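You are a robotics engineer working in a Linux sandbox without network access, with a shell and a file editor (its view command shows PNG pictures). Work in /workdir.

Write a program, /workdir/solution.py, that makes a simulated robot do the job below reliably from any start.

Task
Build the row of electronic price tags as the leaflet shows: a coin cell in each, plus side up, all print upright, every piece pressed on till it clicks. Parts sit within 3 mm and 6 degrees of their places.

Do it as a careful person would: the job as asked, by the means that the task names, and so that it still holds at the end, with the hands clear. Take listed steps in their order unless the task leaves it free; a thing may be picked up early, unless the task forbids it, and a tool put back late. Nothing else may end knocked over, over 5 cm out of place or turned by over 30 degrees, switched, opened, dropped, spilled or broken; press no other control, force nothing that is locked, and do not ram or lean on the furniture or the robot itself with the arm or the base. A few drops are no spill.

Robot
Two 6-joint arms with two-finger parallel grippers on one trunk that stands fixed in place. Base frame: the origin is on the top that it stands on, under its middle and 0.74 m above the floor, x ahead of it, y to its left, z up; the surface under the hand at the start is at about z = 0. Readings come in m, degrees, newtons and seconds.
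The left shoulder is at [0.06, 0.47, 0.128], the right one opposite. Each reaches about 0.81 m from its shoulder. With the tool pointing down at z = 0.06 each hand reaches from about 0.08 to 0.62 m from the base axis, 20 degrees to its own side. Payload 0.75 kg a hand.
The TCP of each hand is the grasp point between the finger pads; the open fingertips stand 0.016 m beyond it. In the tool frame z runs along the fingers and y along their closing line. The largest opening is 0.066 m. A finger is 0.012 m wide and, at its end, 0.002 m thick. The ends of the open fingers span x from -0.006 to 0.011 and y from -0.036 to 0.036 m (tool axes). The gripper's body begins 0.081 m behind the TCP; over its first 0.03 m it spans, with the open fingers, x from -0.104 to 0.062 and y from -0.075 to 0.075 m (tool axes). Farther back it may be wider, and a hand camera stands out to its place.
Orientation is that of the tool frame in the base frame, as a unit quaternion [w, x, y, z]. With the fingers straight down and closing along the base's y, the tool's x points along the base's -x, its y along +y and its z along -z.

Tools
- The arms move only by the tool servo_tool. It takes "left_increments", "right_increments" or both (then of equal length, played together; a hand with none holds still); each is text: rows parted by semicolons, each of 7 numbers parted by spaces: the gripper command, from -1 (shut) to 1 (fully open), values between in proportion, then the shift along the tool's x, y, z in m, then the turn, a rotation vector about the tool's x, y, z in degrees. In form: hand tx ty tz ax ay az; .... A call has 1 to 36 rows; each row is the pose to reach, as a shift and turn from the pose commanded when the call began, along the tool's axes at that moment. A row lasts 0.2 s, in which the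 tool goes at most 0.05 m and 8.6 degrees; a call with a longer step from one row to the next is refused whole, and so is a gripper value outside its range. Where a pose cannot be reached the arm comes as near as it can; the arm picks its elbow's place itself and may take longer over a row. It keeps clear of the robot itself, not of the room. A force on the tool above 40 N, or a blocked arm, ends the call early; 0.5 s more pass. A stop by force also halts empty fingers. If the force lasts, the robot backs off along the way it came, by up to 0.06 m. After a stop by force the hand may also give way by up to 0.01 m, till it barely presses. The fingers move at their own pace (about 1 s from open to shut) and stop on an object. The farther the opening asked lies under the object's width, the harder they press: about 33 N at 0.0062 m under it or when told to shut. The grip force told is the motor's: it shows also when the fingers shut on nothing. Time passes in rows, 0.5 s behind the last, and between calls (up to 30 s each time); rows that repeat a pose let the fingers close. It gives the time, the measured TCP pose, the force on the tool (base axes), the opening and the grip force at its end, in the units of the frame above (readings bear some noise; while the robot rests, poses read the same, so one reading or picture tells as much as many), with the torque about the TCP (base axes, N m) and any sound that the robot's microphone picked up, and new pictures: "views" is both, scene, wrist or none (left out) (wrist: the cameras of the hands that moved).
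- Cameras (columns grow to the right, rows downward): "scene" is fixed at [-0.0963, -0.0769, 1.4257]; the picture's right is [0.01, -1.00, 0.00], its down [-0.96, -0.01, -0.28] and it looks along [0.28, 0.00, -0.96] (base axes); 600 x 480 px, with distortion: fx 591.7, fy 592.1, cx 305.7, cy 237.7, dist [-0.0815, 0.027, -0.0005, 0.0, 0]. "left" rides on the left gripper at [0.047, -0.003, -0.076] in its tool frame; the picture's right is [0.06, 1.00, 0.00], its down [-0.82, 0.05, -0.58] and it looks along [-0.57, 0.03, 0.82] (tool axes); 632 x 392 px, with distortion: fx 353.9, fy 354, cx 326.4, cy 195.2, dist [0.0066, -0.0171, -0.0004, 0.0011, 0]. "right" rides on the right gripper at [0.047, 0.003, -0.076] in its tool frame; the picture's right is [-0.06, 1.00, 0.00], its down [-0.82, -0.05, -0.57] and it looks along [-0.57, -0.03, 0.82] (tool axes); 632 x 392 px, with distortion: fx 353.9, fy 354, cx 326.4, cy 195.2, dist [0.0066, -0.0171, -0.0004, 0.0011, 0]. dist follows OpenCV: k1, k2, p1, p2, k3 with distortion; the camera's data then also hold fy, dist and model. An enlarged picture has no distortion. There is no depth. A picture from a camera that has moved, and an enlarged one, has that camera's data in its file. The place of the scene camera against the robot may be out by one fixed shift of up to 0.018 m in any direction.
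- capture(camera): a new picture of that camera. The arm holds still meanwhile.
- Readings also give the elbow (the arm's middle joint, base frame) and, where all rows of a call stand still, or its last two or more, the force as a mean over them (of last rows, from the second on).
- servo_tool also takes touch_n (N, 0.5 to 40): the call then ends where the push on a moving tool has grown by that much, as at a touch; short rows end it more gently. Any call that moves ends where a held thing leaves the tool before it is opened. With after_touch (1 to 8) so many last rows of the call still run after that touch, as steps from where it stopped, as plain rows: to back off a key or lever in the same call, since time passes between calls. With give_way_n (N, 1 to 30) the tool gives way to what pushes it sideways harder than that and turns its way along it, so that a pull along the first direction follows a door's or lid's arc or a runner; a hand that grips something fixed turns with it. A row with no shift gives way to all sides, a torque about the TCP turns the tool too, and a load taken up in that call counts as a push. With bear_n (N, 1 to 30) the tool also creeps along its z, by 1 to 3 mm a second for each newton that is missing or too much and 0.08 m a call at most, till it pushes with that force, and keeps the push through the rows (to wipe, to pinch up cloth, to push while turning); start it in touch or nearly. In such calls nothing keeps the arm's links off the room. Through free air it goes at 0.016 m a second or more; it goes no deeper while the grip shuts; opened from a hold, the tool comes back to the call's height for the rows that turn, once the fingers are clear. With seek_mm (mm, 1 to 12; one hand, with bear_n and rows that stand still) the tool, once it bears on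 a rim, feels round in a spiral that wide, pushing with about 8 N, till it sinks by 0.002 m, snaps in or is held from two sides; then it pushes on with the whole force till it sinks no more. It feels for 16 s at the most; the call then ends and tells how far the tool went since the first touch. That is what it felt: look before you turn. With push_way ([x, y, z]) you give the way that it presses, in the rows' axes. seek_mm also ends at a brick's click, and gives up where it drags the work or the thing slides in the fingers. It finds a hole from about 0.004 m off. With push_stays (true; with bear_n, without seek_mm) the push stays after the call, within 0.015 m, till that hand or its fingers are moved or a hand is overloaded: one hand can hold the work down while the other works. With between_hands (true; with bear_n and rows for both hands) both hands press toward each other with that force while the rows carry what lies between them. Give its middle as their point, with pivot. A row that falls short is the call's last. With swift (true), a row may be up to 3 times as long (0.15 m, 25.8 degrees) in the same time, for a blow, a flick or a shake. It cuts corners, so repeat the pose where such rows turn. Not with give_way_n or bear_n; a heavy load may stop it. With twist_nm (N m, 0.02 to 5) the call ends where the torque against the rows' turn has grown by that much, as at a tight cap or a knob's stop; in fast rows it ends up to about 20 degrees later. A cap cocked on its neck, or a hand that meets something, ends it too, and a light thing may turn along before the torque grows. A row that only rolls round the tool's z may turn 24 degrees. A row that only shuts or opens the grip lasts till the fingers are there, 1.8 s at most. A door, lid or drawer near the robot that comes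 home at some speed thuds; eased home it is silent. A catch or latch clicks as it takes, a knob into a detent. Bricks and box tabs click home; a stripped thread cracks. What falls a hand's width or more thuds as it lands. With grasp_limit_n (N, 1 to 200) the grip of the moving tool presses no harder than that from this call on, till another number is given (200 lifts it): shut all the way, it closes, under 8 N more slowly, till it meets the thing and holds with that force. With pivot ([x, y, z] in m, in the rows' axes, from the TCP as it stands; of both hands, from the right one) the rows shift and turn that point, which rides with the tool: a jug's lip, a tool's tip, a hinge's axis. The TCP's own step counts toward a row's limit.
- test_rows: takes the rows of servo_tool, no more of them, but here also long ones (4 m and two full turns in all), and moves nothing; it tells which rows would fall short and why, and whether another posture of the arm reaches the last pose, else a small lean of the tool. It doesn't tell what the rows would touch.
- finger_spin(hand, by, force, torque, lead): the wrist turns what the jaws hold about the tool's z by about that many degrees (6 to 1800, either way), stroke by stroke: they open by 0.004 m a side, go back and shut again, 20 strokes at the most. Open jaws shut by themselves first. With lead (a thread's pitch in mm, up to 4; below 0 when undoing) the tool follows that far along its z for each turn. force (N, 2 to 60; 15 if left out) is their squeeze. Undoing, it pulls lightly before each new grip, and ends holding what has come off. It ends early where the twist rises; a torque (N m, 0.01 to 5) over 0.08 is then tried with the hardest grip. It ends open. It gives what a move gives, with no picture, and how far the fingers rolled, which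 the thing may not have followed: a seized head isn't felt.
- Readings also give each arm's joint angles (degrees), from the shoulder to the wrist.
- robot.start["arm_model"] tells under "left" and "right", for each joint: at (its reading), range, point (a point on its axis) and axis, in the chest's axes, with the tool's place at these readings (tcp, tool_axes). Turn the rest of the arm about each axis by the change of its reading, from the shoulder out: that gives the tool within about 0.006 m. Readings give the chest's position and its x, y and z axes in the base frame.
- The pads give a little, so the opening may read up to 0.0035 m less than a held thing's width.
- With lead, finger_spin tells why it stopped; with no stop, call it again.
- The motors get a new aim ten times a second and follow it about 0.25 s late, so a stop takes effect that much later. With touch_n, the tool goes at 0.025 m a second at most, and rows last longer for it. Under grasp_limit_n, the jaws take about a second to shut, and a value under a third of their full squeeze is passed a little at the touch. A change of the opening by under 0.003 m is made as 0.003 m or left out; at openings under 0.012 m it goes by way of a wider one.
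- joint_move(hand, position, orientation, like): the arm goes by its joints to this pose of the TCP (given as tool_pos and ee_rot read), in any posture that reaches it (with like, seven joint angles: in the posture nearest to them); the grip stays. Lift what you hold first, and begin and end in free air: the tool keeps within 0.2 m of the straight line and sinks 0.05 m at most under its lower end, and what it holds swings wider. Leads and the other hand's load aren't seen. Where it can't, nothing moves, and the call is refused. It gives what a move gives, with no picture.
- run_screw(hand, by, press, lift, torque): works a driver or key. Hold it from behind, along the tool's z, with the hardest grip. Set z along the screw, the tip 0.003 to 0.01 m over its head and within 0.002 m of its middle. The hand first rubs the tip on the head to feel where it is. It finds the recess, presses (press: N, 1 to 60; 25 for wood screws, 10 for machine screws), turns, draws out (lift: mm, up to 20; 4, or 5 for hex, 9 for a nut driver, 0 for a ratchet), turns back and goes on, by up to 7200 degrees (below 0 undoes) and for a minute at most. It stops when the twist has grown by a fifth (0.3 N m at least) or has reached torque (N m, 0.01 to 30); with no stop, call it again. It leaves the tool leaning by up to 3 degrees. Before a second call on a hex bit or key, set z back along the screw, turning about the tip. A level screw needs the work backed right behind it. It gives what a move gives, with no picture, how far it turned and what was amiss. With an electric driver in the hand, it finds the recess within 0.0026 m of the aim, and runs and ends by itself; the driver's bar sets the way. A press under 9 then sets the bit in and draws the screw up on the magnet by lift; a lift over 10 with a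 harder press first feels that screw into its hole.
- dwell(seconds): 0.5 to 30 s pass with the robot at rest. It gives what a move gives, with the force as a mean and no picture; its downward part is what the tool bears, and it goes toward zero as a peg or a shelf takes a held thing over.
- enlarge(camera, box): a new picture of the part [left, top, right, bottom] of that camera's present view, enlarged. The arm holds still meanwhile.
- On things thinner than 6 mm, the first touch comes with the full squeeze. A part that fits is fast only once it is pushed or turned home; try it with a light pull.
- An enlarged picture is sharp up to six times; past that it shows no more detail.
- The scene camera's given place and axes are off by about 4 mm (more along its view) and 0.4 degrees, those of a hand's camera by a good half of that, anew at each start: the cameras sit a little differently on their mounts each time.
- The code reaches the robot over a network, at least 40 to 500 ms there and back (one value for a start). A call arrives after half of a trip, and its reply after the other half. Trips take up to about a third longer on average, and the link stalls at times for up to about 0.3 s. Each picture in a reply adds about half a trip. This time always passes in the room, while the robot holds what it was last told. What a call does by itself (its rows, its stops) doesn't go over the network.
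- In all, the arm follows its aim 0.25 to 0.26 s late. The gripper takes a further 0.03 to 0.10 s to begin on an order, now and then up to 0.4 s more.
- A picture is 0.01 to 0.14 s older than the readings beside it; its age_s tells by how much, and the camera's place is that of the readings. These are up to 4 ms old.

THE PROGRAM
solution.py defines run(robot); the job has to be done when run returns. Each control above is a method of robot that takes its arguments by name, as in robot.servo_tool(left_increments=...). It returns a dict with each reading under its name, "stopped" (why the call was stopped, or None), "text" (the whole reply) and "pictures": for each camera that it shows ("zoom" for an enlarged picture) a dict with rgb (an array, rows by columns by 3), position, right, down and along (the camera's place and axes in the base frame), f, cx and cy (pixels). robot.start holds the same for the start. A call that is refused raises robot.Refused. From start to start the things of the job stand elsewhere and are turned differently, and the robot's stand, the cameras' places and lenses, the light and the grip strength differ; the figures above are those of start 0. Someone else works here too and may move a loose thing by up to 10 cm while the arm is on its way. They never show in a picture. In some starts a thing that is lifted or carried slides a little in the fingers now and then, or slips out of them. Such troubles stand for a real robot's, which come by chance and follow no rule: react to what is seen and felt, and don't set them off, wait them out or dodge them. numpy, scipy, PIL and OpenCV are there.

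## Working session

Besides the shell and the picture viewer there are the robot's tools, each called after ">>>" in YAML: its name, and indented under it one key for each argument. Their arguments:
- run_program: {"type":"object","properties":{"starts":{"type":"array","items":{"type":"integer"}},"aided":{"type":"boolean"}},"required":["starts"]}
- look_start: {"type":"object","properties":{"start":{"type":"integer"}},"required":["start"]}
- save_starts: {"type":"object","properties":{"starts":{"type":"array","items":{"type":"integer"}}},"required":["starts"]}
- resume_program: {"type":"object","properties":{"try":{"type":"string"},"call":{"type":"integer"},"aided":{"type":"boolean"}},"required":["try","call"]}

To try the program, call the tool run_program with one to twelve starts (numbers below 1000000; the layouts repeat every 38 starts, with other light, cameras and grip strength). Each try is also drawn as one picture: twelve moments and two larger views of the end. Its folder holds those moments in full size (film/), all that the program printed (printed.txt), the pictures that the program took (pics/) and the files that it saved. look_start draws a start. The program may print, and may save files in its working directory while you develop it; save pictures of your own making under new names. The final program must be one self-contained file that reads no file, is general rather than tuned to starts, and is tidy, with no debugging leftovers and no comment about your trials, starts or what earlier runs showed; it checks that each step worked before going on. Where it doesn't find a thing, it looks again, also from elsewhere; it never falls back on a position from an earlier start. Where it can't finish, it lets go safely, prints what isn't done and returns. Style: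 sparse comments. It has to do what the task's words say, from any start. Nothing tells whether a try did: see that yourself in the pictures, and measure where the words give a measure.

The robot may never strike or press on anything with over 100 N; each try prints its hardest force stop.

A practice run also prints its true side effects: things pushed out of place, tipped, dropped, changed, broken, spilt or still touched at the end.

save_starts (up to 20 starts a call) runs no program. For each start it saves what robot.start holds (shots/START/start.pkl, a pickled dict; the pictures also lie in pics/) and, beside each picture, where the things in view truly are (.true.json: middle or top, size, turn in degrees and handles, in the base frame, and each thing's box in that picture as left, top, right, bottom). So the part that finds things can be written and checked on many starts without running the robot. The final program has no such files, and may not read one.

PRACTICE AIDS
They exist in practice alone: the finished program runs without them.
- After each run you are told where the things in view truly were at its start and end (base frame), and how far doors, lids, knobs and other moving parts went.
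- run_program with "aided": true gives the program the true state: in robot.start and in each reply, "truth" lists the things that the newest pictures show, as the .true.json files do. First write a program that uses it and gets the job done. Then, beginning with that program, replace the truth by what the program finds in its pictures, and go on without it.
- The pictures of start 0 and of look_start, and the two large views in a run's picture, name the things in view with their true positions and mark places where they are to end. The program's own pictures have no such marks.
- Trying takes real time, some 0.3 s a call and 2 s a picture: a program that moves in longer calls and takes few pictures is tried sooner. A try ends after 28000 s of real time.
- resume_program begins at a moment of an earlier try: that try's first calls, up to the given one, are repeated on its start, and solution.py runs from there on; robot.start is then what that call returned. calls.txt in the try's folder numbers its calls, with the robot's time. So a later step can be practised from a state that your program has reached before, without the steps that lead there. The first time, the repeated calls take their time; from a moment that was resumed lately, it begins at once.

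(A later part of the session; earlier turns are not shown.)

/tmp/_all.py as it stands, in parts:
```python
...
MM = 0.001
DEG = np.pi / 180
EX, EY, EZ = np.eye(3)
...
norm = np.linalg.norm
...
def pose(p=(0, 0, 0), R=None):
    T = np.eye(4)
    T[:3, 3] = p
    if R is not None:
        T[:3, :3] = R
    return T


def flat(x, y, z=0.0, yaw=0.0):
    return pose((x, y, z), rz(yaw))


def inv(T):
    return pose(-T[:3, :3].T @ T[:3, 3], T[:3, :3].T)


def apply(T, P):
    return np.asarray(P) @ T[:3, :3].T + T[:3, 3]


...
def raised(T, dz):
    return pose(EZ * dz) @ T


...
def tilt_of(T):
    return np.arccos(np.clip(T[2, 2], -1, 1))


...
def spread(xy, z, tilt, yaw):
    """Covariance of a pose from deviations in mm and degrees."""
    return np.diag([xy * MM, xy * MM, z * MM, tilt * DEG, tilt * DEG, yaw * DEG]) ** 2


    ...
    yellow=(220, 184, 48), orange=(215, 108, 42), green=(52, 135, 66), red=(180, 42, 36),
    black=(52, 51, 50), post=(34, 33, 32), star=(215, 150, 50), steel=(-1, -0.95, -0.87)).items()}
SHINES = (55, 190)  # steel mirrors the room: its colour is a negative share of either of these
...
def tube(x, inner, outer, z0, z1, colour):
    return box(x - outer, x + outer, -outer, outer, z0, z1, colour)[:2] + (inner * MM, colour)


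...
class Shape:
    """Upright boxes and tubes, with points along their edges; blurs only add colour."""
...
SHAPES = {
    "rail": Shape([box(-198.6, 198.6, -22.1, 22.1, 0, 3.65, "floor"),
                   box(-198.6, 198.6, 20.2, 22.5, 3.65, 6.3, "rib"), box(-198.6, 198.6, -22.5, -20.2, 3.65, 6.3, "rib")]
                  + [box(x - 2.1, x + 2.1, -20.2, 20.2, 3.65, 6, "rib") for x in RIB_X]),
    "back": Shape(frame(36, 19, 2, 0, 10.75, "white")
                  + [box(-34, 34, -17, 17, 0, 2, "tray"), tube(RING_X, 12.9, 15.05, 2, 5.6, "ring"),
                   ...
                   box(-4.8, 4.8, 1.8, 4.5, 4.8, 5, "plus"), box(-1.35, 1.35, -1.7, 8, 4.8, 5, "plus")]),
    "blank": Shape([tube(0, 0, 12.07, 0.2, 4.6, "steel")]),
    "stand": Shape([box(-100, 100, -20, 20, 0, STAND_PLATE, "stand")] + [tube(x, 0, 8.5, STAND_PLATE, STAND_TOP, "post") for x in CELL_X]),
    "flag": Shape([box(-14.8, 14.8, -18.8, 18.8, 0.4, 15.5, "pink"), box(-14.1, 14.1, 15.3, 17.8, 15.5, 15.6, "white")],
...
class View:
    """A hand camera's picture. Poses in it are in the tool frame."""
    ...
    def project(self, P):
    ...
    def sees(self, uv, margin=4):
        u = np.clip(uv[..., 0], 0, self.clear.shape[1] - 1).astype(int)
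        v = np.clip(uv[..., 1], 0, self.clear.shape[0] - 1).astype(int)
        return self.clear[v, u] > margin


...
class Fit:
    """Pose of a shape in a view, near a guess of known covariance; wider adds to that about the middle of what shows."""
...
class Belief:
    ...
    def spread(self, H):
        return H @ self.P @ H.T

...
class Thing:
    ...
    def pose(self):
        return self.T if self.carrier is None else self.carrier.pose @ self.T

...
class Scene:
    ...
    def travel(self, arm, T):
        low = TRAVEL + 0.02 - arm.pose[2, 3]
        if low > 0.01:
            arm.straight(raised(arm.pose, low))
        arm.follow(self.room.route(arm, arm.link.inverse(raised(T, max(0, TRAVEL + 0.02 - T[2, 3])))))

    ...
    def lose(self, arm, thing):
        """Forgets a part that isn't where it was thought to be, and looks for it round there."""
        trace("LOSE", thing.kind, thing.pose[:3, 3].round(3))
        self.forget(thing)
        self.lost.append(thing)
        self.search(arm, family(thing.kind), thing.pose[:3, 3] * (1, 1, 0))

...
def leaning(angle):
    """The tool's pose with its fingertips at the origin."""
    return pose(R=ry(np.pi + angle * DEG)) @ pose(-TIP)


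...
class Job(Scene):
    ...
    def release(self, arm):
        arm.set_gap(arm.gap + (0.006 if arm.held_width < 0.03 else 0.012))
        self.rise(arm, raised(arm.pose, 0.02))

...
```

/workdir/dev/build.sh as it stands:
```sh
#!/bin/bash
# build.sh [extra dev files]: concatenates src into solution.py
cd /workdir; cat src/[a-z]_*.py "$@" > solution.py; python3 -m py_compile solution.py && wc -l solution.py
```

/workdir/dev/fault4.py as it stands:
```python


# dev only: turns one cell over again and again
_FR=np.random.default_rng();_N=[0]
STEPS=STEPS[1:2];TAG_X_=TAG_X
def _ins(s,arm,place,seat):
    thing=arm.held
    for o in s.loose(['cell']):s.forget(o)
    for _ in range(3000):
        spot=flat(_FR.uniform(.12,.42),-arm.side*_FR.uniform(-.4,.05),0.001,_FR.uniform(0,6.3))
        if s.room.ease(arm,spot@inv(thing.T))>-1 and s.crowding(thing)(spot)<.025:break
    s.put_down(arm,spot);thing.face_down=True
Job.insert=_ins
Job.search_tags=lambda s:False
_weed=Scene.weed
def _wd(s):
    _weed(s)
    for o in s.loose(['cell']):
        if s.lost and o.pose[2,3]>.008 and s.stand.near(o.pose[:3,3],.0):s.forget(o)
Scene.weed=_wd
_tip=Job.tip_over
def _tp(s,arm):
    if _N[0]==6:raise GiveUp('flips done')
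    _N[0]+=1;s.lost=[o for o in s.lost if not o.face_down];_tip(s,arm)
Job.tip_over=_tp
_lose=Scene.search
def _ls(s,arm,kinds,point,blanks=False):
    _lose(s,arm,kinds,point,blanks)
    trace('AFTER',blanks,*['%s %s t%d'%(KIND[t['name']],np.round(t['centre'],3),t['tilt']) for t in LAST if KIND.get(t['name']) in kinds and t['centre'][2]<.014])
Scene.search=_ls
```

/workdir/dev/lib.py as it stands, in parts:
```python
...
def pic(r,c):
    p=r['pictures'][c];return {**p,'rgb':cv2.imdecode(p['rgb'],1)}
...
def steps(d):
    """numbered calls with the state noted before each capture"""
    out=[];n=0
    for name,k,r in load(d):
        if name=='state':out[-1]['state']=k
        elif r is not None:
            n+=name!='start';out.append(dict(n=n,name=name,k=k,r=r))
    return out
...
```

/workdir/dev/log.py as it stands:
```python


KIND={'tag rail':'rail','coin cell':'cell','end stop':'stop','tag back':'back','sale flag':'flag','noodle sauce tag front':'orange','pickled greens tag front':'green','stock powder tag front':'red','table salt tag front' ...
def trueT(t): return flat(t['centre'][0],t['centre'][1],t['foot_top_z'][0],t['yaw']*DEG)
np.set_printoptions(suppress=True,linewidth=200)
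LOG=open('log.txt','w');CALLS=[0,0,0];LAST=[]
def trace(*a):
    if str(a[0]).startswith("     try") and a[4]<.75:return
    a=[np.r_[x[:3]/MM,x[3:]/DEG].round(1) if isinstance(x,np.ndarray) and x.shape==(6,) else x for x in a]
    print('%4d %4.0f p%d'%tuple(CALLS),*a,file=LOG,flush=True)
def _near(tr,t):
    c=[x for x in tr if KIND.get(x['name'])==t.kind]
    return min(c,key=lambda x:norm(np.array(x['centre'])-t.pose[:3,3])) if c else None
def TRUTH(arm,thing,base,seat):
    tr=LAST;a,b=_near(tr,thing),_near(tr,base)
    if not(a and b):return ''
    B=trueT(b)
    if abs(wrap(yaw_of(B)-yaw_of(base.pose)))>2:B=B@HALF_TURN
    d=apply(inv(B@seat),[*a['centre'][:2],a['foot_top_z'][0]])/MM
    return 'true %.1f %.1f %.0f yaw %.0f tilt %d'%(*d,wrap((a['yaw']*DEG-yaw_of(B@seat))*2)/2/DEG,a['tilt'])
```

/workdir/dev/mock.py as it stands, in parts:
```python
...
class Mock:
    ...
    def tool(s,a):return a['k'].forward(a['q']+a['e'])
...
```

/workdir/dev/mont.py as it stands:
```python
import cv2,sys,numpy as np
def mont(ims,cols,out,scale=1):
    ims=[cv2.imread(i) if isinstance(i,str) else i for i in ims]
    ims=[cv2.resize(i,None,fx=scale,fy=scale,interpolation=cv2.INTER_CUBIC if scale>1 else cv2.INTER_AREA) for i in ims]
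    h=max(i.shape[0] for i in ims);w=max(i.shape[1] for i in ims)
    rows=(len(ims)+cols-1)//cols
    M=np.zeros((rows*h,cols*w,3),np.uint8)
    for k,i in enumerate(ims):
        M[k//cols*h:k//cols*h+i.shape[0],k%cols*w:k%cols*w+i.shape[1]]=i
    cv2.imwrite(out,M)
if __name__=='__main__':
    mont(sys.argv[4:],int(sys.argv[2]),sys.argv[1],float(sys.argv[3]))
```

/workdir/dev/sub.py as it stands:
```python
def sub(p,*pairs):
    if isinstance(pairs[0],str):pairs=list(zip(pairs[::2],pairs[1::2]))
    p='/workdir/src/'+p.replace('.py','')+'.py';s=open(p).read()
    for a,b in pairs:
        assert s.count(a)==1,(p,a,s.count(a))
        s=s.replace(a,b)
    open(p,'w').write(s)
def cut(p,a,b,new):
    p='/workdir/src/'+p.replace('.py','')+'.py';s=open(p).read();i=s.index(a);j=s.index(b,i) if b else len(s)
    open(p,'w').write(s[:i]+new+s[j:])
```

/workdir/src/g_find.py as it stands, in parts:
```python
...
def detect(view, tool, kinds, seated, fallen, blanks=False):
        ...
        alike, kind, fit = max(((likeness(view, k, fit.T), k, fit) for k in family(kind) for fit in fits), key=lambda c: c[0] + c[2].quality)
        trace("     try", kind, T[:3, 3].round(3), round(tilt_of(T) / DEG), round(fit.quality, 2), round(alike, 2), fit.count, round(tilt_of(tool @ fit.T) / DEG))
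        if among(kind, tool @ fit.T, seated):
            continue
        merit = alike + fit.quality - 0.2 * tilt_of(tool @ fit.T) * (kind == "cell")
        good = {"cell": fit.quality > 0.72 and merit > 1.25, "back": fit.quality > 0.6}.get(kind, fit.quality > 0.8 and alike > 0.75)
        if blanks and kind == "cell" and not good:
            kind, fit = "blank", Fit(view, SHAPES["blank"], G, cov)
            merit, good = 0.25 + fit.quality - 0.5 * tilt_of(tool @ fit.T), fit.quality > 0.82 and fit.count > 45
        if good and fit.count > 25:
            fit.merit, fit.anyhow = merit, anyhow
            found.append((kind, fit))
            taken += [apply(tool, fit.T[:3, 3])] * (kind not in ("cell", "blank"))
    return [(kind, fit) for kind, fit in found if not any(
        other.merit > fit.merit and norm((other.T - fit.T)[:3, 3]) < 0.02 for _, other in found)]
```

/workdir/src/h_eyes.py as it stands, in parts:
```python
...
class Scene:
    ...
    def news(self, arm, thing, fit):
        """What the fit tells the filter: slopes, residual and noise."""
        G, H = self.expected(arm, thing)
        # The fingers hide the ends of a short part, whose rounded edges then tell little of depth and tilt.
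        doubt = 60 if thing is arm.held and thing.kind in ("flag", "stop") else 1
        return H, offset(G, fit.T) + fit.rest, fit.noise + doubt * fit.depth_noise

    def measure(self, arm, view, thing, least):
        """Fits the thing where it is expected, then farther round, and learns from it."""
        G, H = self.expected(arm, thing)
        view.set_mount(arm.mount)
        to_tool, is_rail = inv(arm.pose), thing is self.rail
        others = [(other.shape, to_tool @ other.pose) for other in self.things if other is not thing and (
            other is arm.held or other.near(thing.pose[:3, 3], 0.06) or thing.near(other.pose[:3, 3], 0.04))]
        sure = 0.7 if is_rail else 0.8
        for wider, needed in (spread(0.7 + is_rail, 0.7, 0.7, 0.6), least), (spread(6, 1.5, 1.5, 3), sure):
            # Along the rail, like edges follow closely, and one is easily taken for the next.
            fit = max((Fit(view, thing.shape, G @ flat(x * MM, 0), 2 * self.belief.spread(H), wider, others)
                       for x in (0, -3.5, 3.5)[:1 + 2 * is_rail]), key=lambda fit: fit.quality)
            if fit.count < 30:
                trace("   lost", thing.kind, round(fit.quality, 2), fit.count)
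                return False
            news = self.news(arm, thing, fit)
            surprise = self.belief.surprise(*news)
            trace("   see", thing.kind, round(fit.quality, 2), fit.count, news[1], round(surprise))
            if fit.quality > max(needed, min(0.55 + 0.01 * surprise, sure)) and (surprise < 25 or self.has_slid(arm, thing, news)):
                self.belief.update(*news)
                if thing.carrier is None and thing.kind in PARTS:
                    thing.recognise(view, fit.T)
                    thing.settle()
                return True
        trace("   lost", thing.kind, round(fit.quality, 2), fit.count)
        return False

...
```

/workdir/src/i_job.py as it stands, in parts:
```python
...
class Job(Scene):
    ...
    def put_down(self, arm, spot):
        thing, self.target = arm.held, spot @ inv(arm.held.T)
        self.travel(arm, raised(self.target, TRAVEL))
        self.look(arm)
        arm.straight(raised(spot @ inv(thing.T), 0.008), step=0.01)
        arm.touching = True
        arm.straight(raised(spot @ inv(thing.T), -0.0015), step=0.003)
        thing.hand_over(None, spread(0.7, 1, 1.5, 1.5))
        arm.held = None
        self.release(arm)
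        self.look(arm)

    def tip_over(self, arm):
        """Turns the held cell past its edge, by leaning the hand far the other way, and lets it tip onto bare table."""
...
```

View /workdir/dev/m.png

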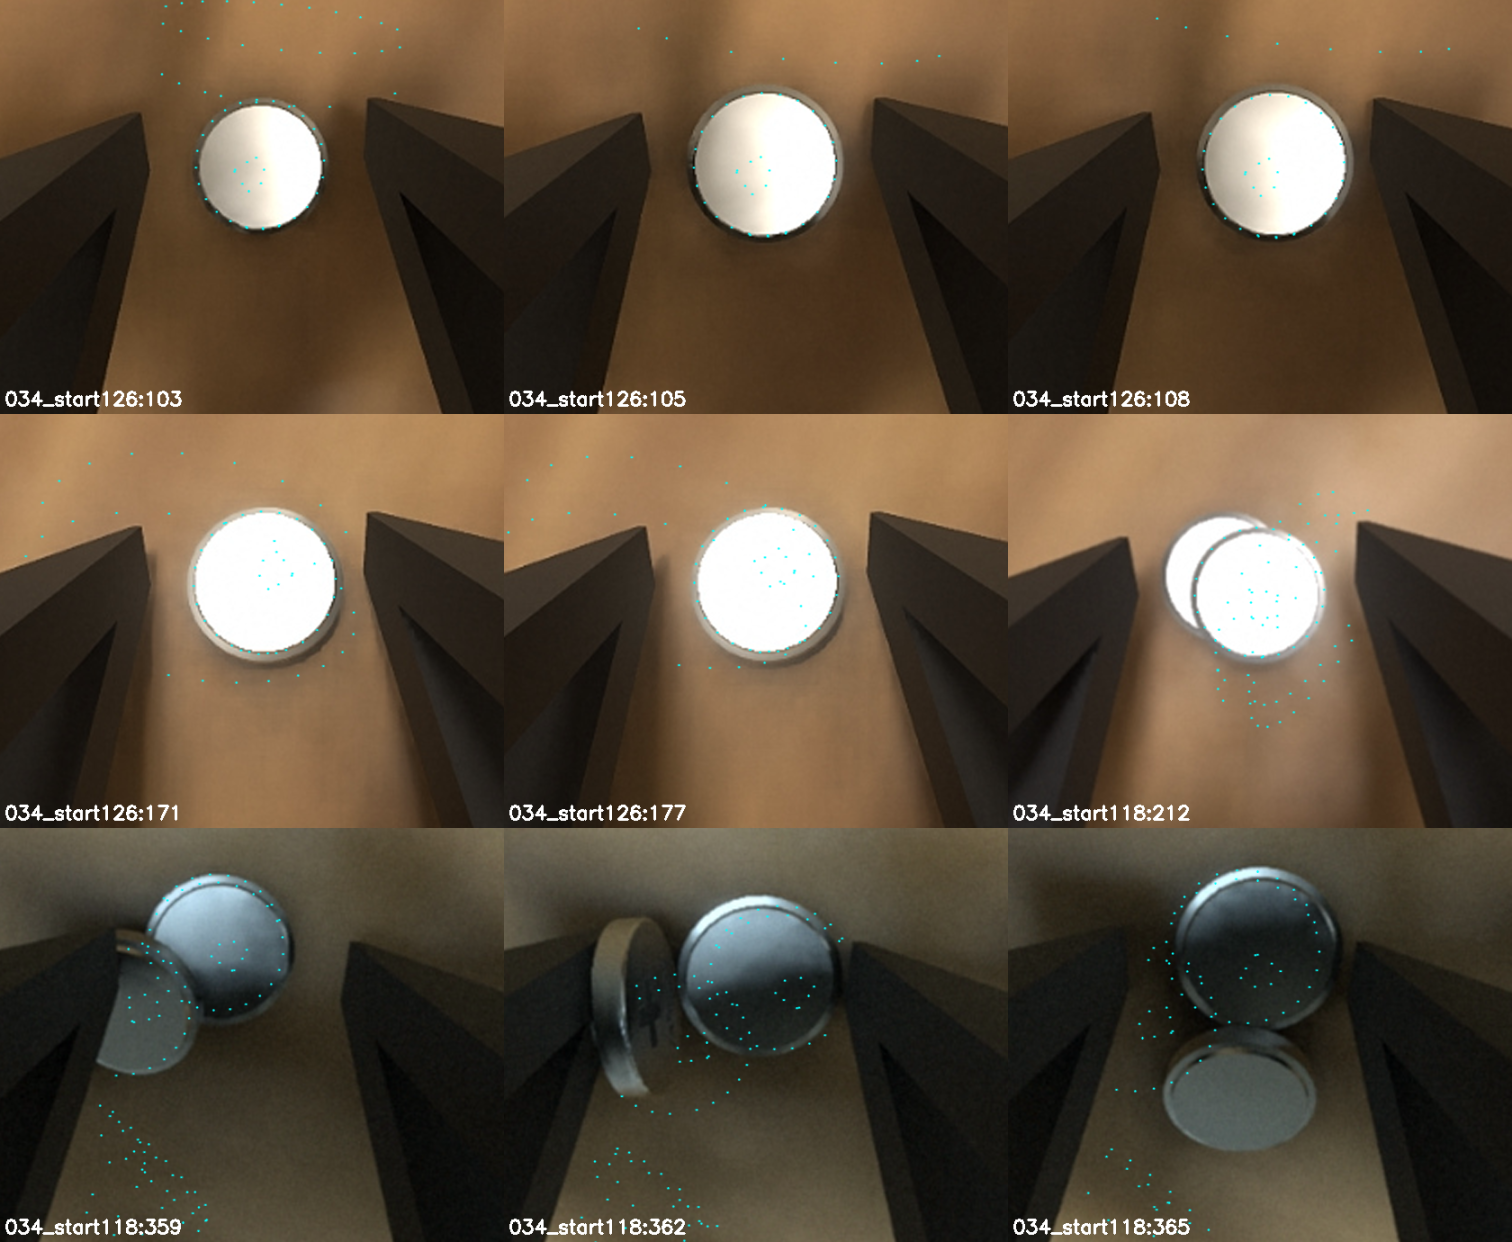

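```bash
cd /workdir/dev; cat > _e.py <<'E'
from sub import *
sub('b_models','''    "blank": Shape([tube(0, 0, 12.07, 0.2, 4.6, "steel")]),
''','''    "blank": Shape([tube(0, 0, 12.15, 0.3, 4.2, "crimp"), tube(0, 0, 11, 4.2, 5, "steel")]),
''','''star=(215, 150, 50), steel=(-1, -0.95, -0.87)).items()}''','''star=(215, 150, 50), steel=(-1, -0.95, -0.87),
    crimp=(-0.7, -0.66, -0.6)).items()}''')
E
python3 _e.py
cat > t53.py <<'E'
"""blank fits against truth"""
from lib import *
ims=[]
for d,lo,hi in(('034_start126',70,200),('033_start125',317,350),('029_start27',396,410),('034_start118',328,358)):
    for s in steps('/workdir/runs/'+d):
        if 'state' not in s or not lo<s['n']<hi:continue
        st=s['state'];v=View(pic(s['r'],st['hand']),st['mount'],st['gap']);tool=st['pose']
        for t in s['r']['truth']:
            if t['name']=='coin cell' and t['tilt']==180:
                T=flat(*t['centre'][:2],t['centre'][2]-.0025);G=inv(tool)@T;ray=apply(inv(G),v.mount[:3,3])
                if norm(ray)>.25 or not v.sees(v.project(G[:3,3])):continue
                cov=spread(3,1,12,20);cov[:3,:3]+=np.outer(ray,ray)*(.012/norm(ray))**2;o=[]
                for dz in(-.006,0,.008):
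                    f=Fit(v,SHAPES['blank'],G@pose(ray/norm(ray)*dz),cov);U=tool@f.T
                    o.append('q %.2f n %3d t %2d dz %5.1f'%(f.quality,f.count,tilt_of(U)/DEG,(U[2,3]-T[2,3])/MM))
                print(d,s['n'],'r %.2f'%norm(ray),' | '.join(o))
E
python3 t53.py
```

```text
034_start126 80 r 0.17 q 0.75 n 114 t  7 dz  -8.7 | q 0.72 n 115 t 11 dz  -6.7 | q 0.83 n 113 t 13 dz  -4.9
034_start126 83 r 0.18 q 0.73 n 111 t  7 dz  -3.5 | q 0.75 n 108 t  7 dz  -3.5 | q 0.74 n 103 t  4 dz  -4.8
034_start126 86 r 0.17 q 0.74 n 110 t  7 dz  -7.5 | q 0.83 n 115 t  8 dz -10.1 | q 0.72 n 113 t  5 dz  -3.6
034_start126 100 r 0.17 q 0.74 n  96 t  6 dz  -9.6 | q 0.69 n  96 t 13 dz   0.1 | q 0.70 n 110 t  2 dz  -1.1
034_start126 102 r 0.16 q 0.84 n 112 t  9 dz  -4.6 | q 0.85 n 111 t 10 dz  -4.3 | q 0.82 n 109 t  9 dz  -4.3
034_start126 104 r 0.12 q 0.91 n  96 t 13 dz  -1.6 | q 0.93 n 108 t  5 dz  -1.4 | q 0.94 n 109 t  5 dz  -1.3
034_start126 106 r 0.10 q 1.00 n 107 t  6 dz  -1.4 | q 1.00 n 108 t  6 dz  -1.4 | q 0.97 n 111 t  7 dz  -1.3
034_start126 108 r 0.10 q 0.67 n 114 t 15 dz  -6.5 | q 1.00 n  96 t  3 dz  -1.8 | q 0.96 n 111 t  7 dz  -1.3
034_start126 110 r 0.10 q 0.94 n 113 t  7 dz  -1.3 | q 0.83 n 115 t 25 dz  -0.7 | q 1.00 n 107 t  7 dz  -1.4
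034_start126 115 r 0.16 q 0.81 n 106 t  8 dz  -1.7 | q 0.82 n 109 t  8 dz  -1.4 | q 0.83 n 107 t  8 dz  -1.2
034_start126 117 r 0.11 q 0.63 n 115 t 28 dz  -0.9 | q 0.63 n 115 t  5 dz  -7.7 | q 0.79 n 112 t 16 dz  -1.6
034_start126 122 r 0.16 q 0.84 n 109 t 12 dz  -6.3 | q 0.88 n 106 t 11 dz  -6.0 | q 0.83 n  96 t 15 dz  -4.2
034_start126 124 r 0.11 q 0.98 n  96 t  2 dz  -1.9 | q 0.98 n  96 t  2 dz  -1.8 | q 0.98 n  96 t  2 dz  -1.8
034_start126 126 r 0.10 q 1.00 n 105 t  7 dz  -2.1 | q 1.00 n 108 t  7 dz  -2.1 | q 1.00 n 109 t  7 dz  -2.0
034_start126 131 r 0.16 q 0.88 n 101 t 10 dz  -2.8 | q 0.88 n 103 t 10 dz  -2.6 | q 0.92 n  96 t 12 dz  -2.1
034_start126 133 r 0.11 q 0.82 n 112 t  6 dz  -5.0 | q 0.60 n 115 t 17 dz  -6.9 | q 0.86 n 112 t 11 dz  -1.6
034_start126 138 r 0.15 q 0.81 n 114 t  3 dz  -7.8 | q 0.79 n 113 t  3 dz  -7.7 | q 0.81 n 113 t  4 dz  -8.2
034_start126 140 r 0.11 q 0.82 n 115 t  2 dz  -2.4 | q 0.81 n 116 t  2 dz  -2.5 | q 0.82 n 116 t  2 dz  -2.4
034_start126 142 r 0.10 q 0.85 n 115 t  1 dz  -2.4 | q 0.85 n 115 t  1 dz  -2.3 | q 0.85 n 115 t  2 dz  -2.4
034_start126 144 r 0.11 q 0.61 n 116 t 24 dz -12.3 | q 0.61 n 116 t 26 dz -11.7 | q 0.60 n 116 t 27 dz -10.1
034_start126 149 r 0.16 q 0.86 n 107 t  6 dz  -2.4 | q 0.85 n 105 t  6 dz  -2.3 | q 0.85 n 107 t  7 dz  -2.6
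034_start126 151 r 0.11 q 0.90 n 113 t  9 dz  -2.8 | q 0.97 n 110 t  9 dz  -1.9 | q 0.98 n  96 t  3 dz  -2.4
034_start126 154 r 0.10 q 0.99 n  99 t  9 dz  -2.6 | q 1.00 n 105 t 11 dz  -2.4 | q 0.95 n  96 t 16 dz  -2.4
034_start126 157 r 0.10 q 0.75 n 110 t 11 dz  -8.2 | q 0.68 n 107 t 28 dz  -1.3 | q 0.98 n  98 t  9 dz  -2.2
034_start126 159 r 0.12 q 0.87 n 113 t 10 dz  -5.1 | q 0.79 n 114 t  6 dz  -6.4 | q 0.84 n 113 t  8 dz  -2.4
034_start126 161 r 0.11 q 0.78 n 114 t 26 dz  -1.8 | q 0.87 n 112 t  9 dz  -1.9 | q 0.88 n 113 t 10 dz  -1.9
034_start126 166 r 0.16 q 0.76 n  96 t 12 dz  -6.8 | q 0.77 n  96 t 17 dz  -2.3 | q 0.83 n  96 t 19 dz  -1.3
034_start126 168 r 0.11 q 0.95 n 109 t  1 dz  -3.3 | q 0.96 n 110 t  1 dz  -3.3 | q 0.96 n 109 t  1 dz  -3.3
034_start126 171 r 0.10 q 0.96 n 112 t  0 dz  -4.1 | q 0.96 n 110 t  0 dz  -4.1 | q 0.97 n 110 t  0 dz  -4.0
034_start126 174 r 0.10 q 0.99 n 110 t  1 dz  -6.2 | q 0.99 n 109 t  0 dz  -6.2 | q 0.99 n 111 t  0 dz  -6.2
034_start126 177 r 0.10 q 0.96 n 109 t  1 dz  -4.9 | q 0.96 n 113 t  2 dz  -5.0 | q 0.96 n 110 t  1 dz  -4.9
034_start126 180 r 0.11 q 0.98 n 110 t  1 dz  -2.5 | q 0.98 n 108 t  0 dz  -2.4 | q 0.97 n 112 t  1 dz  -2.5
034_start126 183 r 0.11 q 0.91 n 115 t  2 dz  -1.4 | q 0.94 n 115 t  1 dz  -1.2 | q 0.98 n 111 t  1 dz  -1.0
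034_start126 186 r 0.11 q 0.92 n 115 t  1 dz  -0.2 | q 0.91 n 115 t  2 dz  -0.3 | q 0.91 n 115 t  1 dz  -0.2
034_start126 189 r 0.11 q 0.95 n 114 t  1 dz   0.1 | q 0.93 n 115 t  1 dz   0.1 | q 0.95 n 113 t  1 dz   0.4
034_start126 192 r 0.11 q 0.90 n 115 t  2 dz   0.5 | q 0.95 n 106 t  0 dz   0.8 | q 0.95 n 109 t  1 dz   0.7
034_start126 195 r 0.11 q 0.94 n 115 t  2 dz   0.0 | q 0.95 n 115 t  2 dz  -0.1 | q 0.96 n 114 t  1 dz   0.4
034_start126 198 r 0.11 q 0.93 n 111 t  1 dz   0.9 | q 0.95 n 115 t  1 dz   0.7 | q 0.94 n 109 t  1 dz   0.8
033_start125 321 r 0.19 q 0.75 n 111 t  3 dz  -1.0 | q 0.80 n 112 t  2 dz   4.4 | q 0.78 n 112 t  3 dz   6.9
033_start125 324 r 0.20 q 0.89 n 103 t  4 dz  -2.2 | q 0.85 n 102 t  3 dz  -2.1 | q 0.88 n 104 t  5 dz  -1.6
033_start125 327 r 0.21 q 0.85 n 111 t  5 dz   6.0 | q 0.84 n 105 t  4 dz   6.5 | q 0.77 n 106 t  3 dz   5.3
033_start125 328 r 0.21 q 0.83 n 109 t  5 dz   5.4 | q 0.87 n 100 t  5 dz   6.9 | q 0.86 n 108 t  6 dz   8.6
033_start125 329 r 0.21 q 0.86 n 108 t  5 dz   6.4 | q 0.82 n 103 t  5 dz   4.7 | q 0.83 n 102 t  5 dz   6.9
033_start125 336 r 0.16 q 0.81 n  73 t  9 dz  -6.8 | q 0.73 n  73 t 12 dz  -6.6 | q 0.73 n  71 t 11 dz  -5.3
033_start125 339 r 0.18 q 0.81 n 112 t  2 dz  -0.6 | q 0.81 n 111 t  2 dz  -0.0 | q 0.81 n 110 t  3 dz   0.8
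029_start27 398 r 0.22 q 0.91 n  97 t  7 dz  -5.6 | q 0.84 n  93 t  6 dz  -4.9 | q 0.91 n 102 t  7 dz  -3.7
029_start27 401 r 0.19 q 0.84 n 112 t  6 dz -10.0 | q 0.80 n 101 t  4 dz  -8.8 | q 0.78 n 106 t  5 dz  -8.6
```

```bash
cd /workdir/dev; cat > _e.py <<'E'
from sub import *
sub('h_eyes','''        sure = 0.7 if is_rail else 0.8
''','''        sure = 0.7 if is_rail else 0.8
        # Along the rail and on a cell's blank side, like edges follow closely, and one is easily taken for the next.
        guesses = [G] + [G @ pose(side * (3.5 * EX if is_rail else 5 * EZ) * MM) for side in (-1, 1) if is_rail or thing.face_down]
''','''            # Along the rail, like edges follow closely, and one is easily taken for the next.
            fit = max((Fit(view, thing.shape, G @ flat(x * MM, 0), 2 * self.belief.spread(H), wider, others)
                       for x in (0, -3.5, 3.5)[:1 + 2 * is_rail]), key=lambda fit: fit.quality)
''','''            fit = max((Fit(view, thing.shape, guess, 2 * self.belief.spread(H), wider, others) for guess in guesses),
                      key=lambda fit: fit.quality)
''','''        doubt = 60 if thing is arm.held and thing.kind in ("flag", "stop") else 1
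''','''        doubt = 60 if thing is arm.held and thing.kind in ("flag", "stop") else 4 if thing.face_down else 1
''')
sub('g_find','''fit.quality > 0.82 and fit.count > 45''','''fit.quality > 0.75 and fit.count > 70''')
sub('i_job','''        self.release(arm)
        self.lose(arm, thing)
''','''        self.release(arm)
        self.travel(arm, raised(spot @ leaning(10), 0.08))
        self.lose(arm, thing)
''')
E
python3 _e.py; ./build.sh dev/fault4.py dev/log.py dev/rec.py
```

```text
2019 solution.py
```

>>> run_program:
  starts: [118,126,127,128]
  aided: true

```text
start 118: the program ran to its end; ended at 942 s after 468 calls; force stops 0; side effects: none; picture: runs/035_start118/film.png
truly, at the start (base frame, m): tag rail middle [0.346, -0.031, 0.007], turned 89.0 degrees; coin cell middle [0.262, 0.07, 0.016], turned -92.0 degrees; coin cell middle [0.26, 0.02, 0.016], turned -92.0 degrees; coin cell middle [0.259, -0.03, 0.016], turned -92.0 degrees; coin cell middle [0.257, -0.08, 0.016], turned -92.0 degrees; end stop middle [0.228, 0.353, 0.008], turned 179.0 degrees; tag back middle [0.193, 0.195, 0.006], turned -86.0 degrees; noodle sauce tag front middle [0.428, -0.181, 0.006], turned -159.0 degrees; tag back middle [0.414, 0.318, 0.006], turned 116.0 degrees; pickled greens tag front middle [0.23, -0.279, 0.005], turned 6.0 degrees; sale flag middle [0.456, 0.003, 0.008], turned 39.0 degrees; tag back middle [0.261, 0.487, 0.006], turned -48.0 degrees; stock powder tag front middle [0.306, -0.45, 0.005], turned 97.0 degrees; tag back middle [0.422, 0.183, 0.007], turned -71.0 degrees; table salt tag front middle [0.228, -0.171, 0.005], turned 98.0 degrees; end stop middle [0.422, -0.345, 0.008], turned -174.0 degrees
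truly, at the end (base frame, m): tag rail middle [0.346, -0.031, 0.007], turned 89.0 degrees; coin cell middle [0.262, 0.07, 0.016], turned -92.0 degrees; coin cell middle [0.1, -0.205, 0.003], turned 55.0 degrees; coin cell middle [0.158, -0.222, 0.003], turned 150.0 degrees; coin cell middle [0.091, -0.232, 0.003], turned -47.0 degrees; end stop middle [0.228, 0.353, 0.008], turned 179.0 degrees; tag back middle [0.193, 0.195, 0.006], turned -86.0 degrees; noodle sauce tag front middle [0.428, -0.181, 0.006], turned -159.0 degrees; tag back middle [0.414, 0.318, 0.006], turned 116.0 degrees; pickled greens tag front middle [0.23, -0.279, 0.005], turned 6.0 degrees; sale flag middle [0.456, 0.003, 0.008], turned 39.0 degrees; tag back middle [0.261, 0.487, 0.006], turned -48.0 degrees; stock powder tag front middle [0.306, -0.45, 0.005], turned 97.0 degrees; tag back middle [0.422, 0.183, 0.007], turned -71.0 degrees; table salt tag front middle [0.228, -0.171, 0.005], turned 98.0 degrees; end stop middle [0.422, -0.345, 0.008], turned -174.0 degrees
Stopped: flips done. Not fitted: cell, cell, cell, cell

start 126: the program ran to its end; ended at 1003 s after 477 calls; force stops 0; side effects: none; picture: runs/035_start126/film.png
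truly, at the start (base frame, m): tag rail middle [0.23, -0.04, 0.007], turned -91.0 degrees; coin cell middle [0.12, 0.098, 0.016], turned -95.0 degrees; coin cell middle [0.116, 0.048, 0.016], turned -95.0 degrees; coin cell middle [0.111, -0.002, 0.016], turned -95.0 degrees; coin cell middle [0.107, -0.051, 0.016], turned -95.0 degrees; end stop middle [0.031, 0.179, 0.008], turned 98.0 degrees; tag back middle [0.29, 0.248, 0.006], turned 41.0 degrees; noodle sauce tag front middle [0.219, -0.349, 0.005], turned -131.0 degrees; tag back middle [0.014, 0.276, 0.006], turned 130.0 degrees; pickled greens tag front middle [0.336, -0.529, 0.005], turned -24.0 degrees; sale flag middle [0.215, -0.48, 0.008], turned -33.0 degrees; tag back middle [0.174, 0.241, 0.006], turned -76.0 degrees; stock powder tag front middle [0.089, -0.203, 0.005], turned 172.0 degrees; table salt tag front middle [0.008, -0.304, 0.005], turned -145.0 degrees; end stop middle [0.323, -0.209, 0.008], turned 116.0 degrees; rubber mat middle [0.23, -0.04, 0.002], turned -91.0 degrees
truly, at the end (base frame, m): tag rail middle [0.23, -0.04, 0.007], turned -91.0 degrees; coin cell middle [0.103, -0.12, 0.003], turned 91.0 degrees; coin cell middle [0.302, -0.315, 0.012], turned -178.0 degrees; coin cell middle [0.111, -0.001, 0.016], turned -95.0 degrees; coin cell middle [0.107, -0.051, 0.016], turned -95.0 degrees; end stop middle [0.031, 0.179, 0.008], turned 98.0 degrees; tag back middle [0.29, 0.248, 0.006], turned 41.0 degrees; noodle sauce tag front middle [0.285, -0.399, 0.005], turned 90.0 degrees; tag back middle [0.014, 0.276, 0.006], turned 130.0 degrees; pickled greens tag front middle [0.336, -0.529, 0.005], turned -24.0 degrees; sale flag middle [0.215, -0.48, 0.008], turned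 -33.0 degrees; tag back middle [0.174, 0.241, 0.006], turned -76.0 degrees; stock powder tag front middle [0.089, -0.203, 0.005], turned 172.0 degrees; table salt tag front middle [0.008, -0.304, 0.005], turned -145.0 degrees; end stop middle [0.32, -0.297, 0.008], turned 91.0 degrees; price tag chart middle [0.491, -0.26, 0.133], turned -86.0 degrees
Stopped: flips done. Not fitted: cell, cell, cell, cell

start 127: the program ran to its end; ended at 959 s after 496 calls; force stops 0; side effects: none; picture: runs/035_start127/film.png
truly, at the start (base frame, m): tag rail middle [0.325, -0.053, 0.007], turned -87.0 degrees; coin cell middle [0.202, 0.084, 0.016], turned -104.0 degrees; coin cell middle [0.19, 0.036, 0.016], turned -104.0 degrees; coin cell middle [0.178, -0.013, 0.016], turned -104.0 degrees; coin cell middle [0.165, -0.061, 0.016], turned -104.0 degrees; end stop middle [0.168, 0.154, 0.008], turned -97.0 degrees; tag back middle [0.111, 0.312, 0.006], turned 173.0 degrees; noodle sauce tag front middle [0.24, -0.443, 0.005], turned 170.0 degrees; tag back middle [0.202, 0.408, 0.006], turned 29.0 degrees; pickled greens tag front middle [0.161, -0.267, 0.005], turned -107.0 degrees; sale flag middle [0.434, -0.059, 0.008], turned -34.0 degrees; tag back middle [0.319, 0.315, 0.006], turned 78.0 degrees; stock powder tag front middle [0.404, -0.232, 0.006], turned 100.0 degrees; tag back middle [0.418, 0.297, 0.006], turned -164.0 degrees; table salt tag front middle [0.268, -0.215, 0.006], turned 98.0 degrees; end stop middle [0.246, -0.32, 0.008], turned 91.0 degrees
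truly, at the end (base frame, m): 
Stopped: flips done. Not fitted: cell, cell, cell, cell

start 128: the program ran to its end; ended at 740 s after 352 calls; force stops 0; side effects: none; picture: runs/035_start128/film.png
truly, at the start (base frame, m): tag rail middle [0.369, -0.168, 0.007], turned -92.0 degrees; coin cell middle [0.284, 0.04, 0.016], turned -92.0 degrees; coin cell middle [0.282, -0.01, 0.016], turned -92.0 degrees; coin cell middle [0.28, -0.059, 0.016], turned -92.0 degrees; coin cell middle [0.278, -0.109, 0.016], turned -92.0 degrees; end stop middle [0.364, 0.345, 0.008], turned 143.0 degrees; tag back middle [0.387, 0.238, 0.006], turned -132.0 degrees; noodle sauce tag front middle [0.251, -0.305, 0.005], turned 123.0 degrees; tag back middle [0.438, -0.03, 0.007], turned 83.0 degrees; pickled greens tag front middle [0.151, -0.06, 0.005], turned 104.0 degrees; sale flag middle [0.24, -0.176, 0.008], turned -88.0 degrees; tag back middle [0.171, 0.292, 0.006], turned 112.0 degrees; stock powder tag front middle [0.347, -0.426, 0.005], turned 139.0 degrees; tag back middle [0.479, 0.212, 0.006], turned -86.0 degrees; table salt tag front middle [0.388, -0.574, 0.005], turned -171.0 degrees; end stop middle [0.443, -0.359, 0.008], turned -14.0 degrees
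truly, at the end (base frame, m): tag rail middle [0.369, -0.168, 0.007], turned -92.0 degrees; coin cell middle [0.259, 0.118, 0.003], turned -90.0 degrees; coin cell middle [0.282, -0.009, 0.016], turned -92.0 degrees; coin cell middle [0.281, -0.059, 0.016], turned -92.0 degrees; coin cell middle [0.279, -0.109, 0.016], turned -92.0 degrees; end stop middle [0.364, 0.345, 0.008], turned 143.0 degrees; tag back middle [0.387, 0.238, 0.006], turned -132.0 degrees; noodle sauce tag front middle [0.251, -0.305, 0.005], turned 123.0 degrees; tag back middle [0.438, -0.03, 0.007], turned 83.0 degrees; pickled greens tag front middle [0.151, -0.06, 0.005], turned 104.0 degrees; sale flag middle [0.24, -0.176, 0.008], turned -88.0 degrees; tag back middle [0.171, 0.292, 0.006], turned 112.0 degrees; stock powder tag front middle [0.347, -0.426, 0.005], turned 139.0 degrees; tag back middle [0.479, 0.212, 0.006], turned -86.0 degrees; table salt tag front middle [0.388, -0.574, 0.005], turned -171.0 degrees; end stop middle [0.443, -0.359, 0.008], turned -14.0 degrees
Stopped: flips done. Not fitted: cell, cell, cell, cell
```

```bash
cd /workdir/runs; for s in 118 126 127 128; do grep -E "PLAN|TIP|AFTER|MISHAP|!!|FELT|RELAY|UNCOVER" 035_start$s/log.txt | cut -c1-130 | sed -E 's/^ *([0-9]+) +[0-9]+ p[0-9]+/\1/; s/\[ ?4[0-9]\.[^]]*\]$//' | tr '\n' ';' | sed 's/  */ /g'; echo; echo; done
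```

```text
34 PLAN cell [0.265 0.018 0.014] 0.045 right -0.01 ;41 FELT right cell 0.6 ;60 PLAN cell [ 0.348 -0.344 0. ] 0.123 right -1.2 FACE DOWN;68 FELT right cell 0.9 ;74 TIP [ 0.12 -0.2 0. ] 0 0.0;100 AFTER False cell [ 0.1 -0.202 0.003] t180;104 AFTER True cell [ 0.1 -0.202 0.003] t180;104 PLAN cell [ 0.104 -0.2 0.002] 0.045 right -0.5 FACE DOWN;126 AFTER False cell [ 0.16 -0.179 0.003] t180;126 MISHAP a part wasn't where it had been seen;130 AFTER True cell [ 0.16 -0.179 0.003] t180;130 PLAN cell [ 0.16 -0.18 0.005] 0.123 right 0.0 FACE DOWN;145 TIP [ 0.12 -0.2 0. ] 0 0.0;152 AFTER False cell [ 0.098 -0.201 0.003] t0;152 PLAN cell [ 0.101 -0.199 -0.002] 0.123 right -0.01 ;159 FELT right cell 1.2 ;173 PLAN cell [ 0.144 -0.083 -0. ] 0.123 right -1.24 FACE DOWN;181 FELT right cell 0.4 ;190 TIP [ 0.12 -0.2 0. ] 0 0.0;216 AFTER False;216 PLAN cell [ 0.261 -0.075 0.006] 0.123 right -0.23 ;223 FELT right cell -0.4 ;242 PLAN cell [ 0.33 -0.36 0. ] 0.045 right -1.19 FACE DOWN;250 FELT right cell 0.4 ;256 TIP [ 0.12 -0.2 0. ] 0 0.0;282 AFTER False cell [ 0.101 -0.203 0.003] t180 cell [ 0.103 -0.202 0.008] t180;293 AFTER True cell [ 0.101 -0.203 0.003] t180 cell [ 0.103 -0.202 0.008] t180;293 PLAN cell [ 0.107 -0.2 0.003] 0.045 right -0.27 FACE DOWN;329 AFTER False cell [ 0.1 -0.205 0.003] t180 cell [ 0.096 -0.222 0.006] t164;329 MISHAP a grasp missed;329 PLAN cell [ 0.267 -0.025 0.005] 0.045 right -0.01 ;336 FELT right cell 0.7 ;353 PLAN cell [ 0.152 -0.088 -0.001] 0.123 right -1.32 FACE DOWN;361 FELT right cell 0.5 ;367 TIP [ 0.12 -0.2 0. ] 0 0.0;394 AFTER False cell [ 0.1 -0.205 0.003] t180 cell [ 0.1 -0.188 0.006] t163 cell [ 0.091 -0.229 0.003] t180;398 AFTER True cell [ 0.1 -0.205 0.003] t180 cell [ 0.1 -0.188 0.006] t163 cell [ 0.091 -0.229 0.003] t180;398 PLAN cell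 [ 0.102 -0.186 0.001] 0.045 right -0.23 FACE DOWN;410 TIP [ 0.12 -0.2 0. ] 0 0.0;417 AFTER False cell [ 0.1 -0.205 0.003] t180 cell [ 0.093 -0.204 0.008] t0 cell [ 0.091 -0.229 0.003] t180;417 PLAN cell [ 0.096 -0.201 0.004] 0.123 right -0.01 ;424 FELT right cell -1.9 ;444 PLAN cell [ 0.177 -0.226 0. ] 0.045 right -1.09 FACE DOWN;452 FELT right cell -0.3 ;

34 PLAN cell [0.115 0.05 0.015] -0.069 right -0.01 ;41 FELT right cell 1.8 ;57 PLAN cell [ 0.293 -0.347 -0.001] -0.069 right -1.1 FACE DOWN;65 FELT right cell 0.9 ;71 TIP [ 0.3 -0.32 0. ] 90 0.0;98 AFTER False cell [ 0.302 -0.337 0.003] t180;102 AFTER True cell [ 0.302 -0.337 0.003] t180;102 PLAN cell [ 0.297 -0.337 -0.005] 0.123 right -0.13 FACE DOWN;111 TIP [ 0.3 -0.32 0. ] 90 0.0;118 AFTER False cell [ 0.302 -0.333 0.003] t0;118 PLAN cell [ 0.298 -0.335 0.001] -0.069 right -0.01 ;142 PLAN cell [ 0.316 -0.37 -0.001] -0.069 right -1.29 FACE DOWN;150 FELT right cell 0.3 ;156 TIP [ 0.3 -0.32 0. ] 90 0.0;182 AFTER False;186 AFTER True;186 PLAN cell [ 0.299 -0.335 0.001] -0.069 right -0.14 FACE DOWN;195 TIP [ 0.3 -0.32 0. ] 90 0.0;202 AFTER False cell [ 0.304 -0.333 0.003] t0;202 PLAN cell [ 0.301 -0.336 0.001] 0.123 right -0.01 ;209 FELT right cell 0.0 ;224 PLAN cell [ 0.13 -0.142 0.003] 0.123 right -0.75 FACE DOWN;232 FELT right cell 1.2 ;238 TIP [ 0.3 -0.32 0. ] 90 0.0;264 AFTER False cell [ 0.303 -0.335 0.003] t180;268 AFTER True cell [ 0.303 -0.335 0.003] t180;268 PLAN cell [ 0.298 -0.335 -0.002] -0.069 right 0.0 FACE DOWN;277 TIP [ 0.3 -0.32 0. ] 90 0.0;303 AFTER False cell [ 0.303 -0.315 0.012] t90;323 AFTER True cell [ 0.303 -0.315 0.012] t90;323 UNCOVER orange;361 AFTER False cell [ 0.303 -0.315 0.012] t90;361 UNCOVER stop;400 AFTER False cell [ 0.302 -0.315 0.012] t90;429 PLAN cell [0.118 0.099 0.007] -0.069 left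 -0.01 ;436 FELT left cell -0.3 ;449 PLAN cell [0.161 0.065 0.001] -0.147 right -1.15 FACE DOWN;

34 PLAN cell [0.187 0.036 0.015] 0.123 right -0.01 ;42 FELT right cell 1.1 ;67 PLAN cell [ 0.416 -0.386 0. ] 0.123 right -0.9 FACE DOWN;75 FELT right cell 1.3 ;81 TIP [ 0.12 -0.17 0. ] 15 0.0;100 AFTER False cell [ 0.105 -0.173 0.003] t180;100 PLAN cell [ 0.165 -0.056 0.003] 0.045 right -2.68 ;100 RELAY -1.14 right [ 0.22 -0.1 0. ];107 FELT right cell 1.2 ;123 PLAN cell [ 0.219 -0.1 -0.001] 0.123 right -0.01 ;131 FELT right cell -0.6 ;145 PLAN cell [ 0.161 -0.155 0. ] 0.123 left -0.94 FACE DOWN;154 FELT left cell -0.1 ;160 TIP [0.21 0.23 0. ] 0 0.0;182 AFTER False cell [ 0.105 -0.173 0.003] t180 cell [0.197 0.228 0.003] t180;182 PLAN cell [0.198 0.084 0.007] -0.147 left -0.01 ;189 FELT left cell -0.6 ;202 PLAN cell [0.398 0.169 0.001] -0.147 left -1.19 FACE DOWN;210 FELT left cell 0.4 ;222 TIP [0.21 0.23 0. ] 0 0.0;249 AFTER False cell [0.199 0.227 0.008] t180 cell [ 0.105 -0.173 0.003] t180 cell [0.197 0.227 0.003] t180;253 AFTER True cell [0.199 0.227 0.008] t180 cell [ 0.105 -0.173 0.003] t180 cell [0.197 0.227 0.003] t180;253 PLAN cell [0.194 0.228 0.004] -0.147 left -0.08 FACE DOWN;260 FELT left cell -5.1 ;263 FELT left cell -0.7 ;281 TIP [0.21 0.23 0. ] 0 0.0;288 AFTER False cell [0.172 0.232 0.003] t0 cell [ 0.105 -0.173 0.003] t180 cell [0.202 0.228 0.003] t0;288 PLAN cell [ 0.198 0.23 -0.004] -0.147 left -0.01 ;295 FELT left cell 2.0 ;309 PLAN cell [ 0.224 0.33 -0.001] -0.147 left -1.28 FACE DOWN;317 FELT left cell 2.0 ;326 TIP [0.21 0.23 0. ] 0 0.0;336 AFTER False cell [0.172 0.232 0.003] t0 cell [ 0.105 -0.173 0.003] t180 cell [0.196 0.231 0.003] t180;336 PLAN cell [0.168 0.234 0.001] -0.069 left -0.01 ;343 FELT left cell 0.6 ;357 PLAN cell [0.249 0.187 0. ] -0.147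 right -1.31 FACE DOWN;366 AFTER False cell [0.294 0.249 0.003] t0 cell [ 0.105 -0.173 0.003] t180 cell [0.196 0.231 0.003] t180;366 MISHAP a part wasn't where it had been seen;366 PLAN cell [0.289 0.245 0.007] -0.069 left -0.01 ;374 FELT left cell 0.8 ;388 PLAN cell [0.204 0.198 0. ] -0.069 left -1.08 FACE DOWN;396 FELT left cell 1.3 ;402 TIP [0.21 0.23 0. ] 0 0.0;428 AFTER False cell [0.213 0.228 0.006] t164 cell [ 0.105 -0.173 0.003] t180 cell [0.196 0.231 0.003] t180;435 AFTER True cell [0.213 0.228 0.006] t164 cell [ 0.105 -0.173 0.003] t180 cell [0.196 0.231 0.003] t180;435 PLAN cell [0.208 0.23 0.005] -0.147 left -0.83 FACE DOWN;442 FELT left cell 2.0 ;469 AFTER False;469 MISHAP a grasp missed;473 AFTER True;473 PLAN cell [0.177 0.236 0.002] -0.147 left -0.33 FACE DOWN;480 FELT left cell 1.5 ;

34 PLAN cell [0.285 0.041 0.015] 0.045 right -0.01 ;42 FELT right cell 4.0 ;45 FELT right cell 0.1 ;61 PLAN cell [0.13 0.051 0.004] 0.123 left -0.74 FACE DOWN;70 FELT left cell 1.6 ;76 TIP [0.12 0.17 0. ] 0 0.0;102 AFTER False cell [0.105 0.168 0.003] t180;103 AFTER True cell [0.105 0.168 0.003] t180;103 PLAN cell [0.102 0.168 0.006] -0.147 left -0.45 FACE DOWN;112 TIP [0.12 0.17 0. ] 0 0.0;119 AFTER False cell [0.106 0.17 0.003] t0;119 PLAN cell [0.108 0.17 0. ] -0.147 left -0.62 ;126 FELT left cell -1.2 ;140 PLAN cell [0.192 0.217 0. ] -0.147 left -1.25 FACE DOWN;149 FELT left cell 1.1 ;158 TIP [0.12 0.17 0. ] 0 0.0;184 AFTER False;189 AFTER True;189 PLAN cell [0.105 0.168 0.002] -0.147 left 0.0 FACE DOWN;196 FELT left cell 1.2 ;202 TIP [0.12 0.17 0. ] 0 0.0;209 AFTER False cell [0.103 0.168 0.003] t0;209 PLAN cell [0.104 0.169 0. ] -0.147 left -0.62 ;216 FELT left cell 1.4 ;237 PLAN cell [ 0.155 0.11 -0. ] -0.147 left -0.9 FACE DOWN;245 FELT left cell 1.3 ;254 TIP [0.12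 0.17 0. ] 0 0.0;280 AFTER False;284 AFTER True;284 PLAN cell [0.104 0.17 0.001] -0.147 left -0.58 FACE DOWN;296 TIP [0.12 0.17 0. ] 0 0.0;303 AFTER False cell [0.105 0.169 0.003] t0;303 PLAN cell [0.105 0.17 0. ] -0.147 left -0.61 ;310 FELT left cell 1.4 ;327 PLAN cell [0.251 0.101 0. ] -0.147 left -1.22 FACE DOWN;335 FELT left cell -0.1 ;
```

```bash
cd /workdir/dev; rm -rf /tmp/src_v27; cp -r ../src /tmp/src_v27; ./build.sh dev/log.py dev/rec.py; df -h /workdir | tail -1
```

```text
1989 solution.py
/dev/vda        252G   12G   70G  15% /
```

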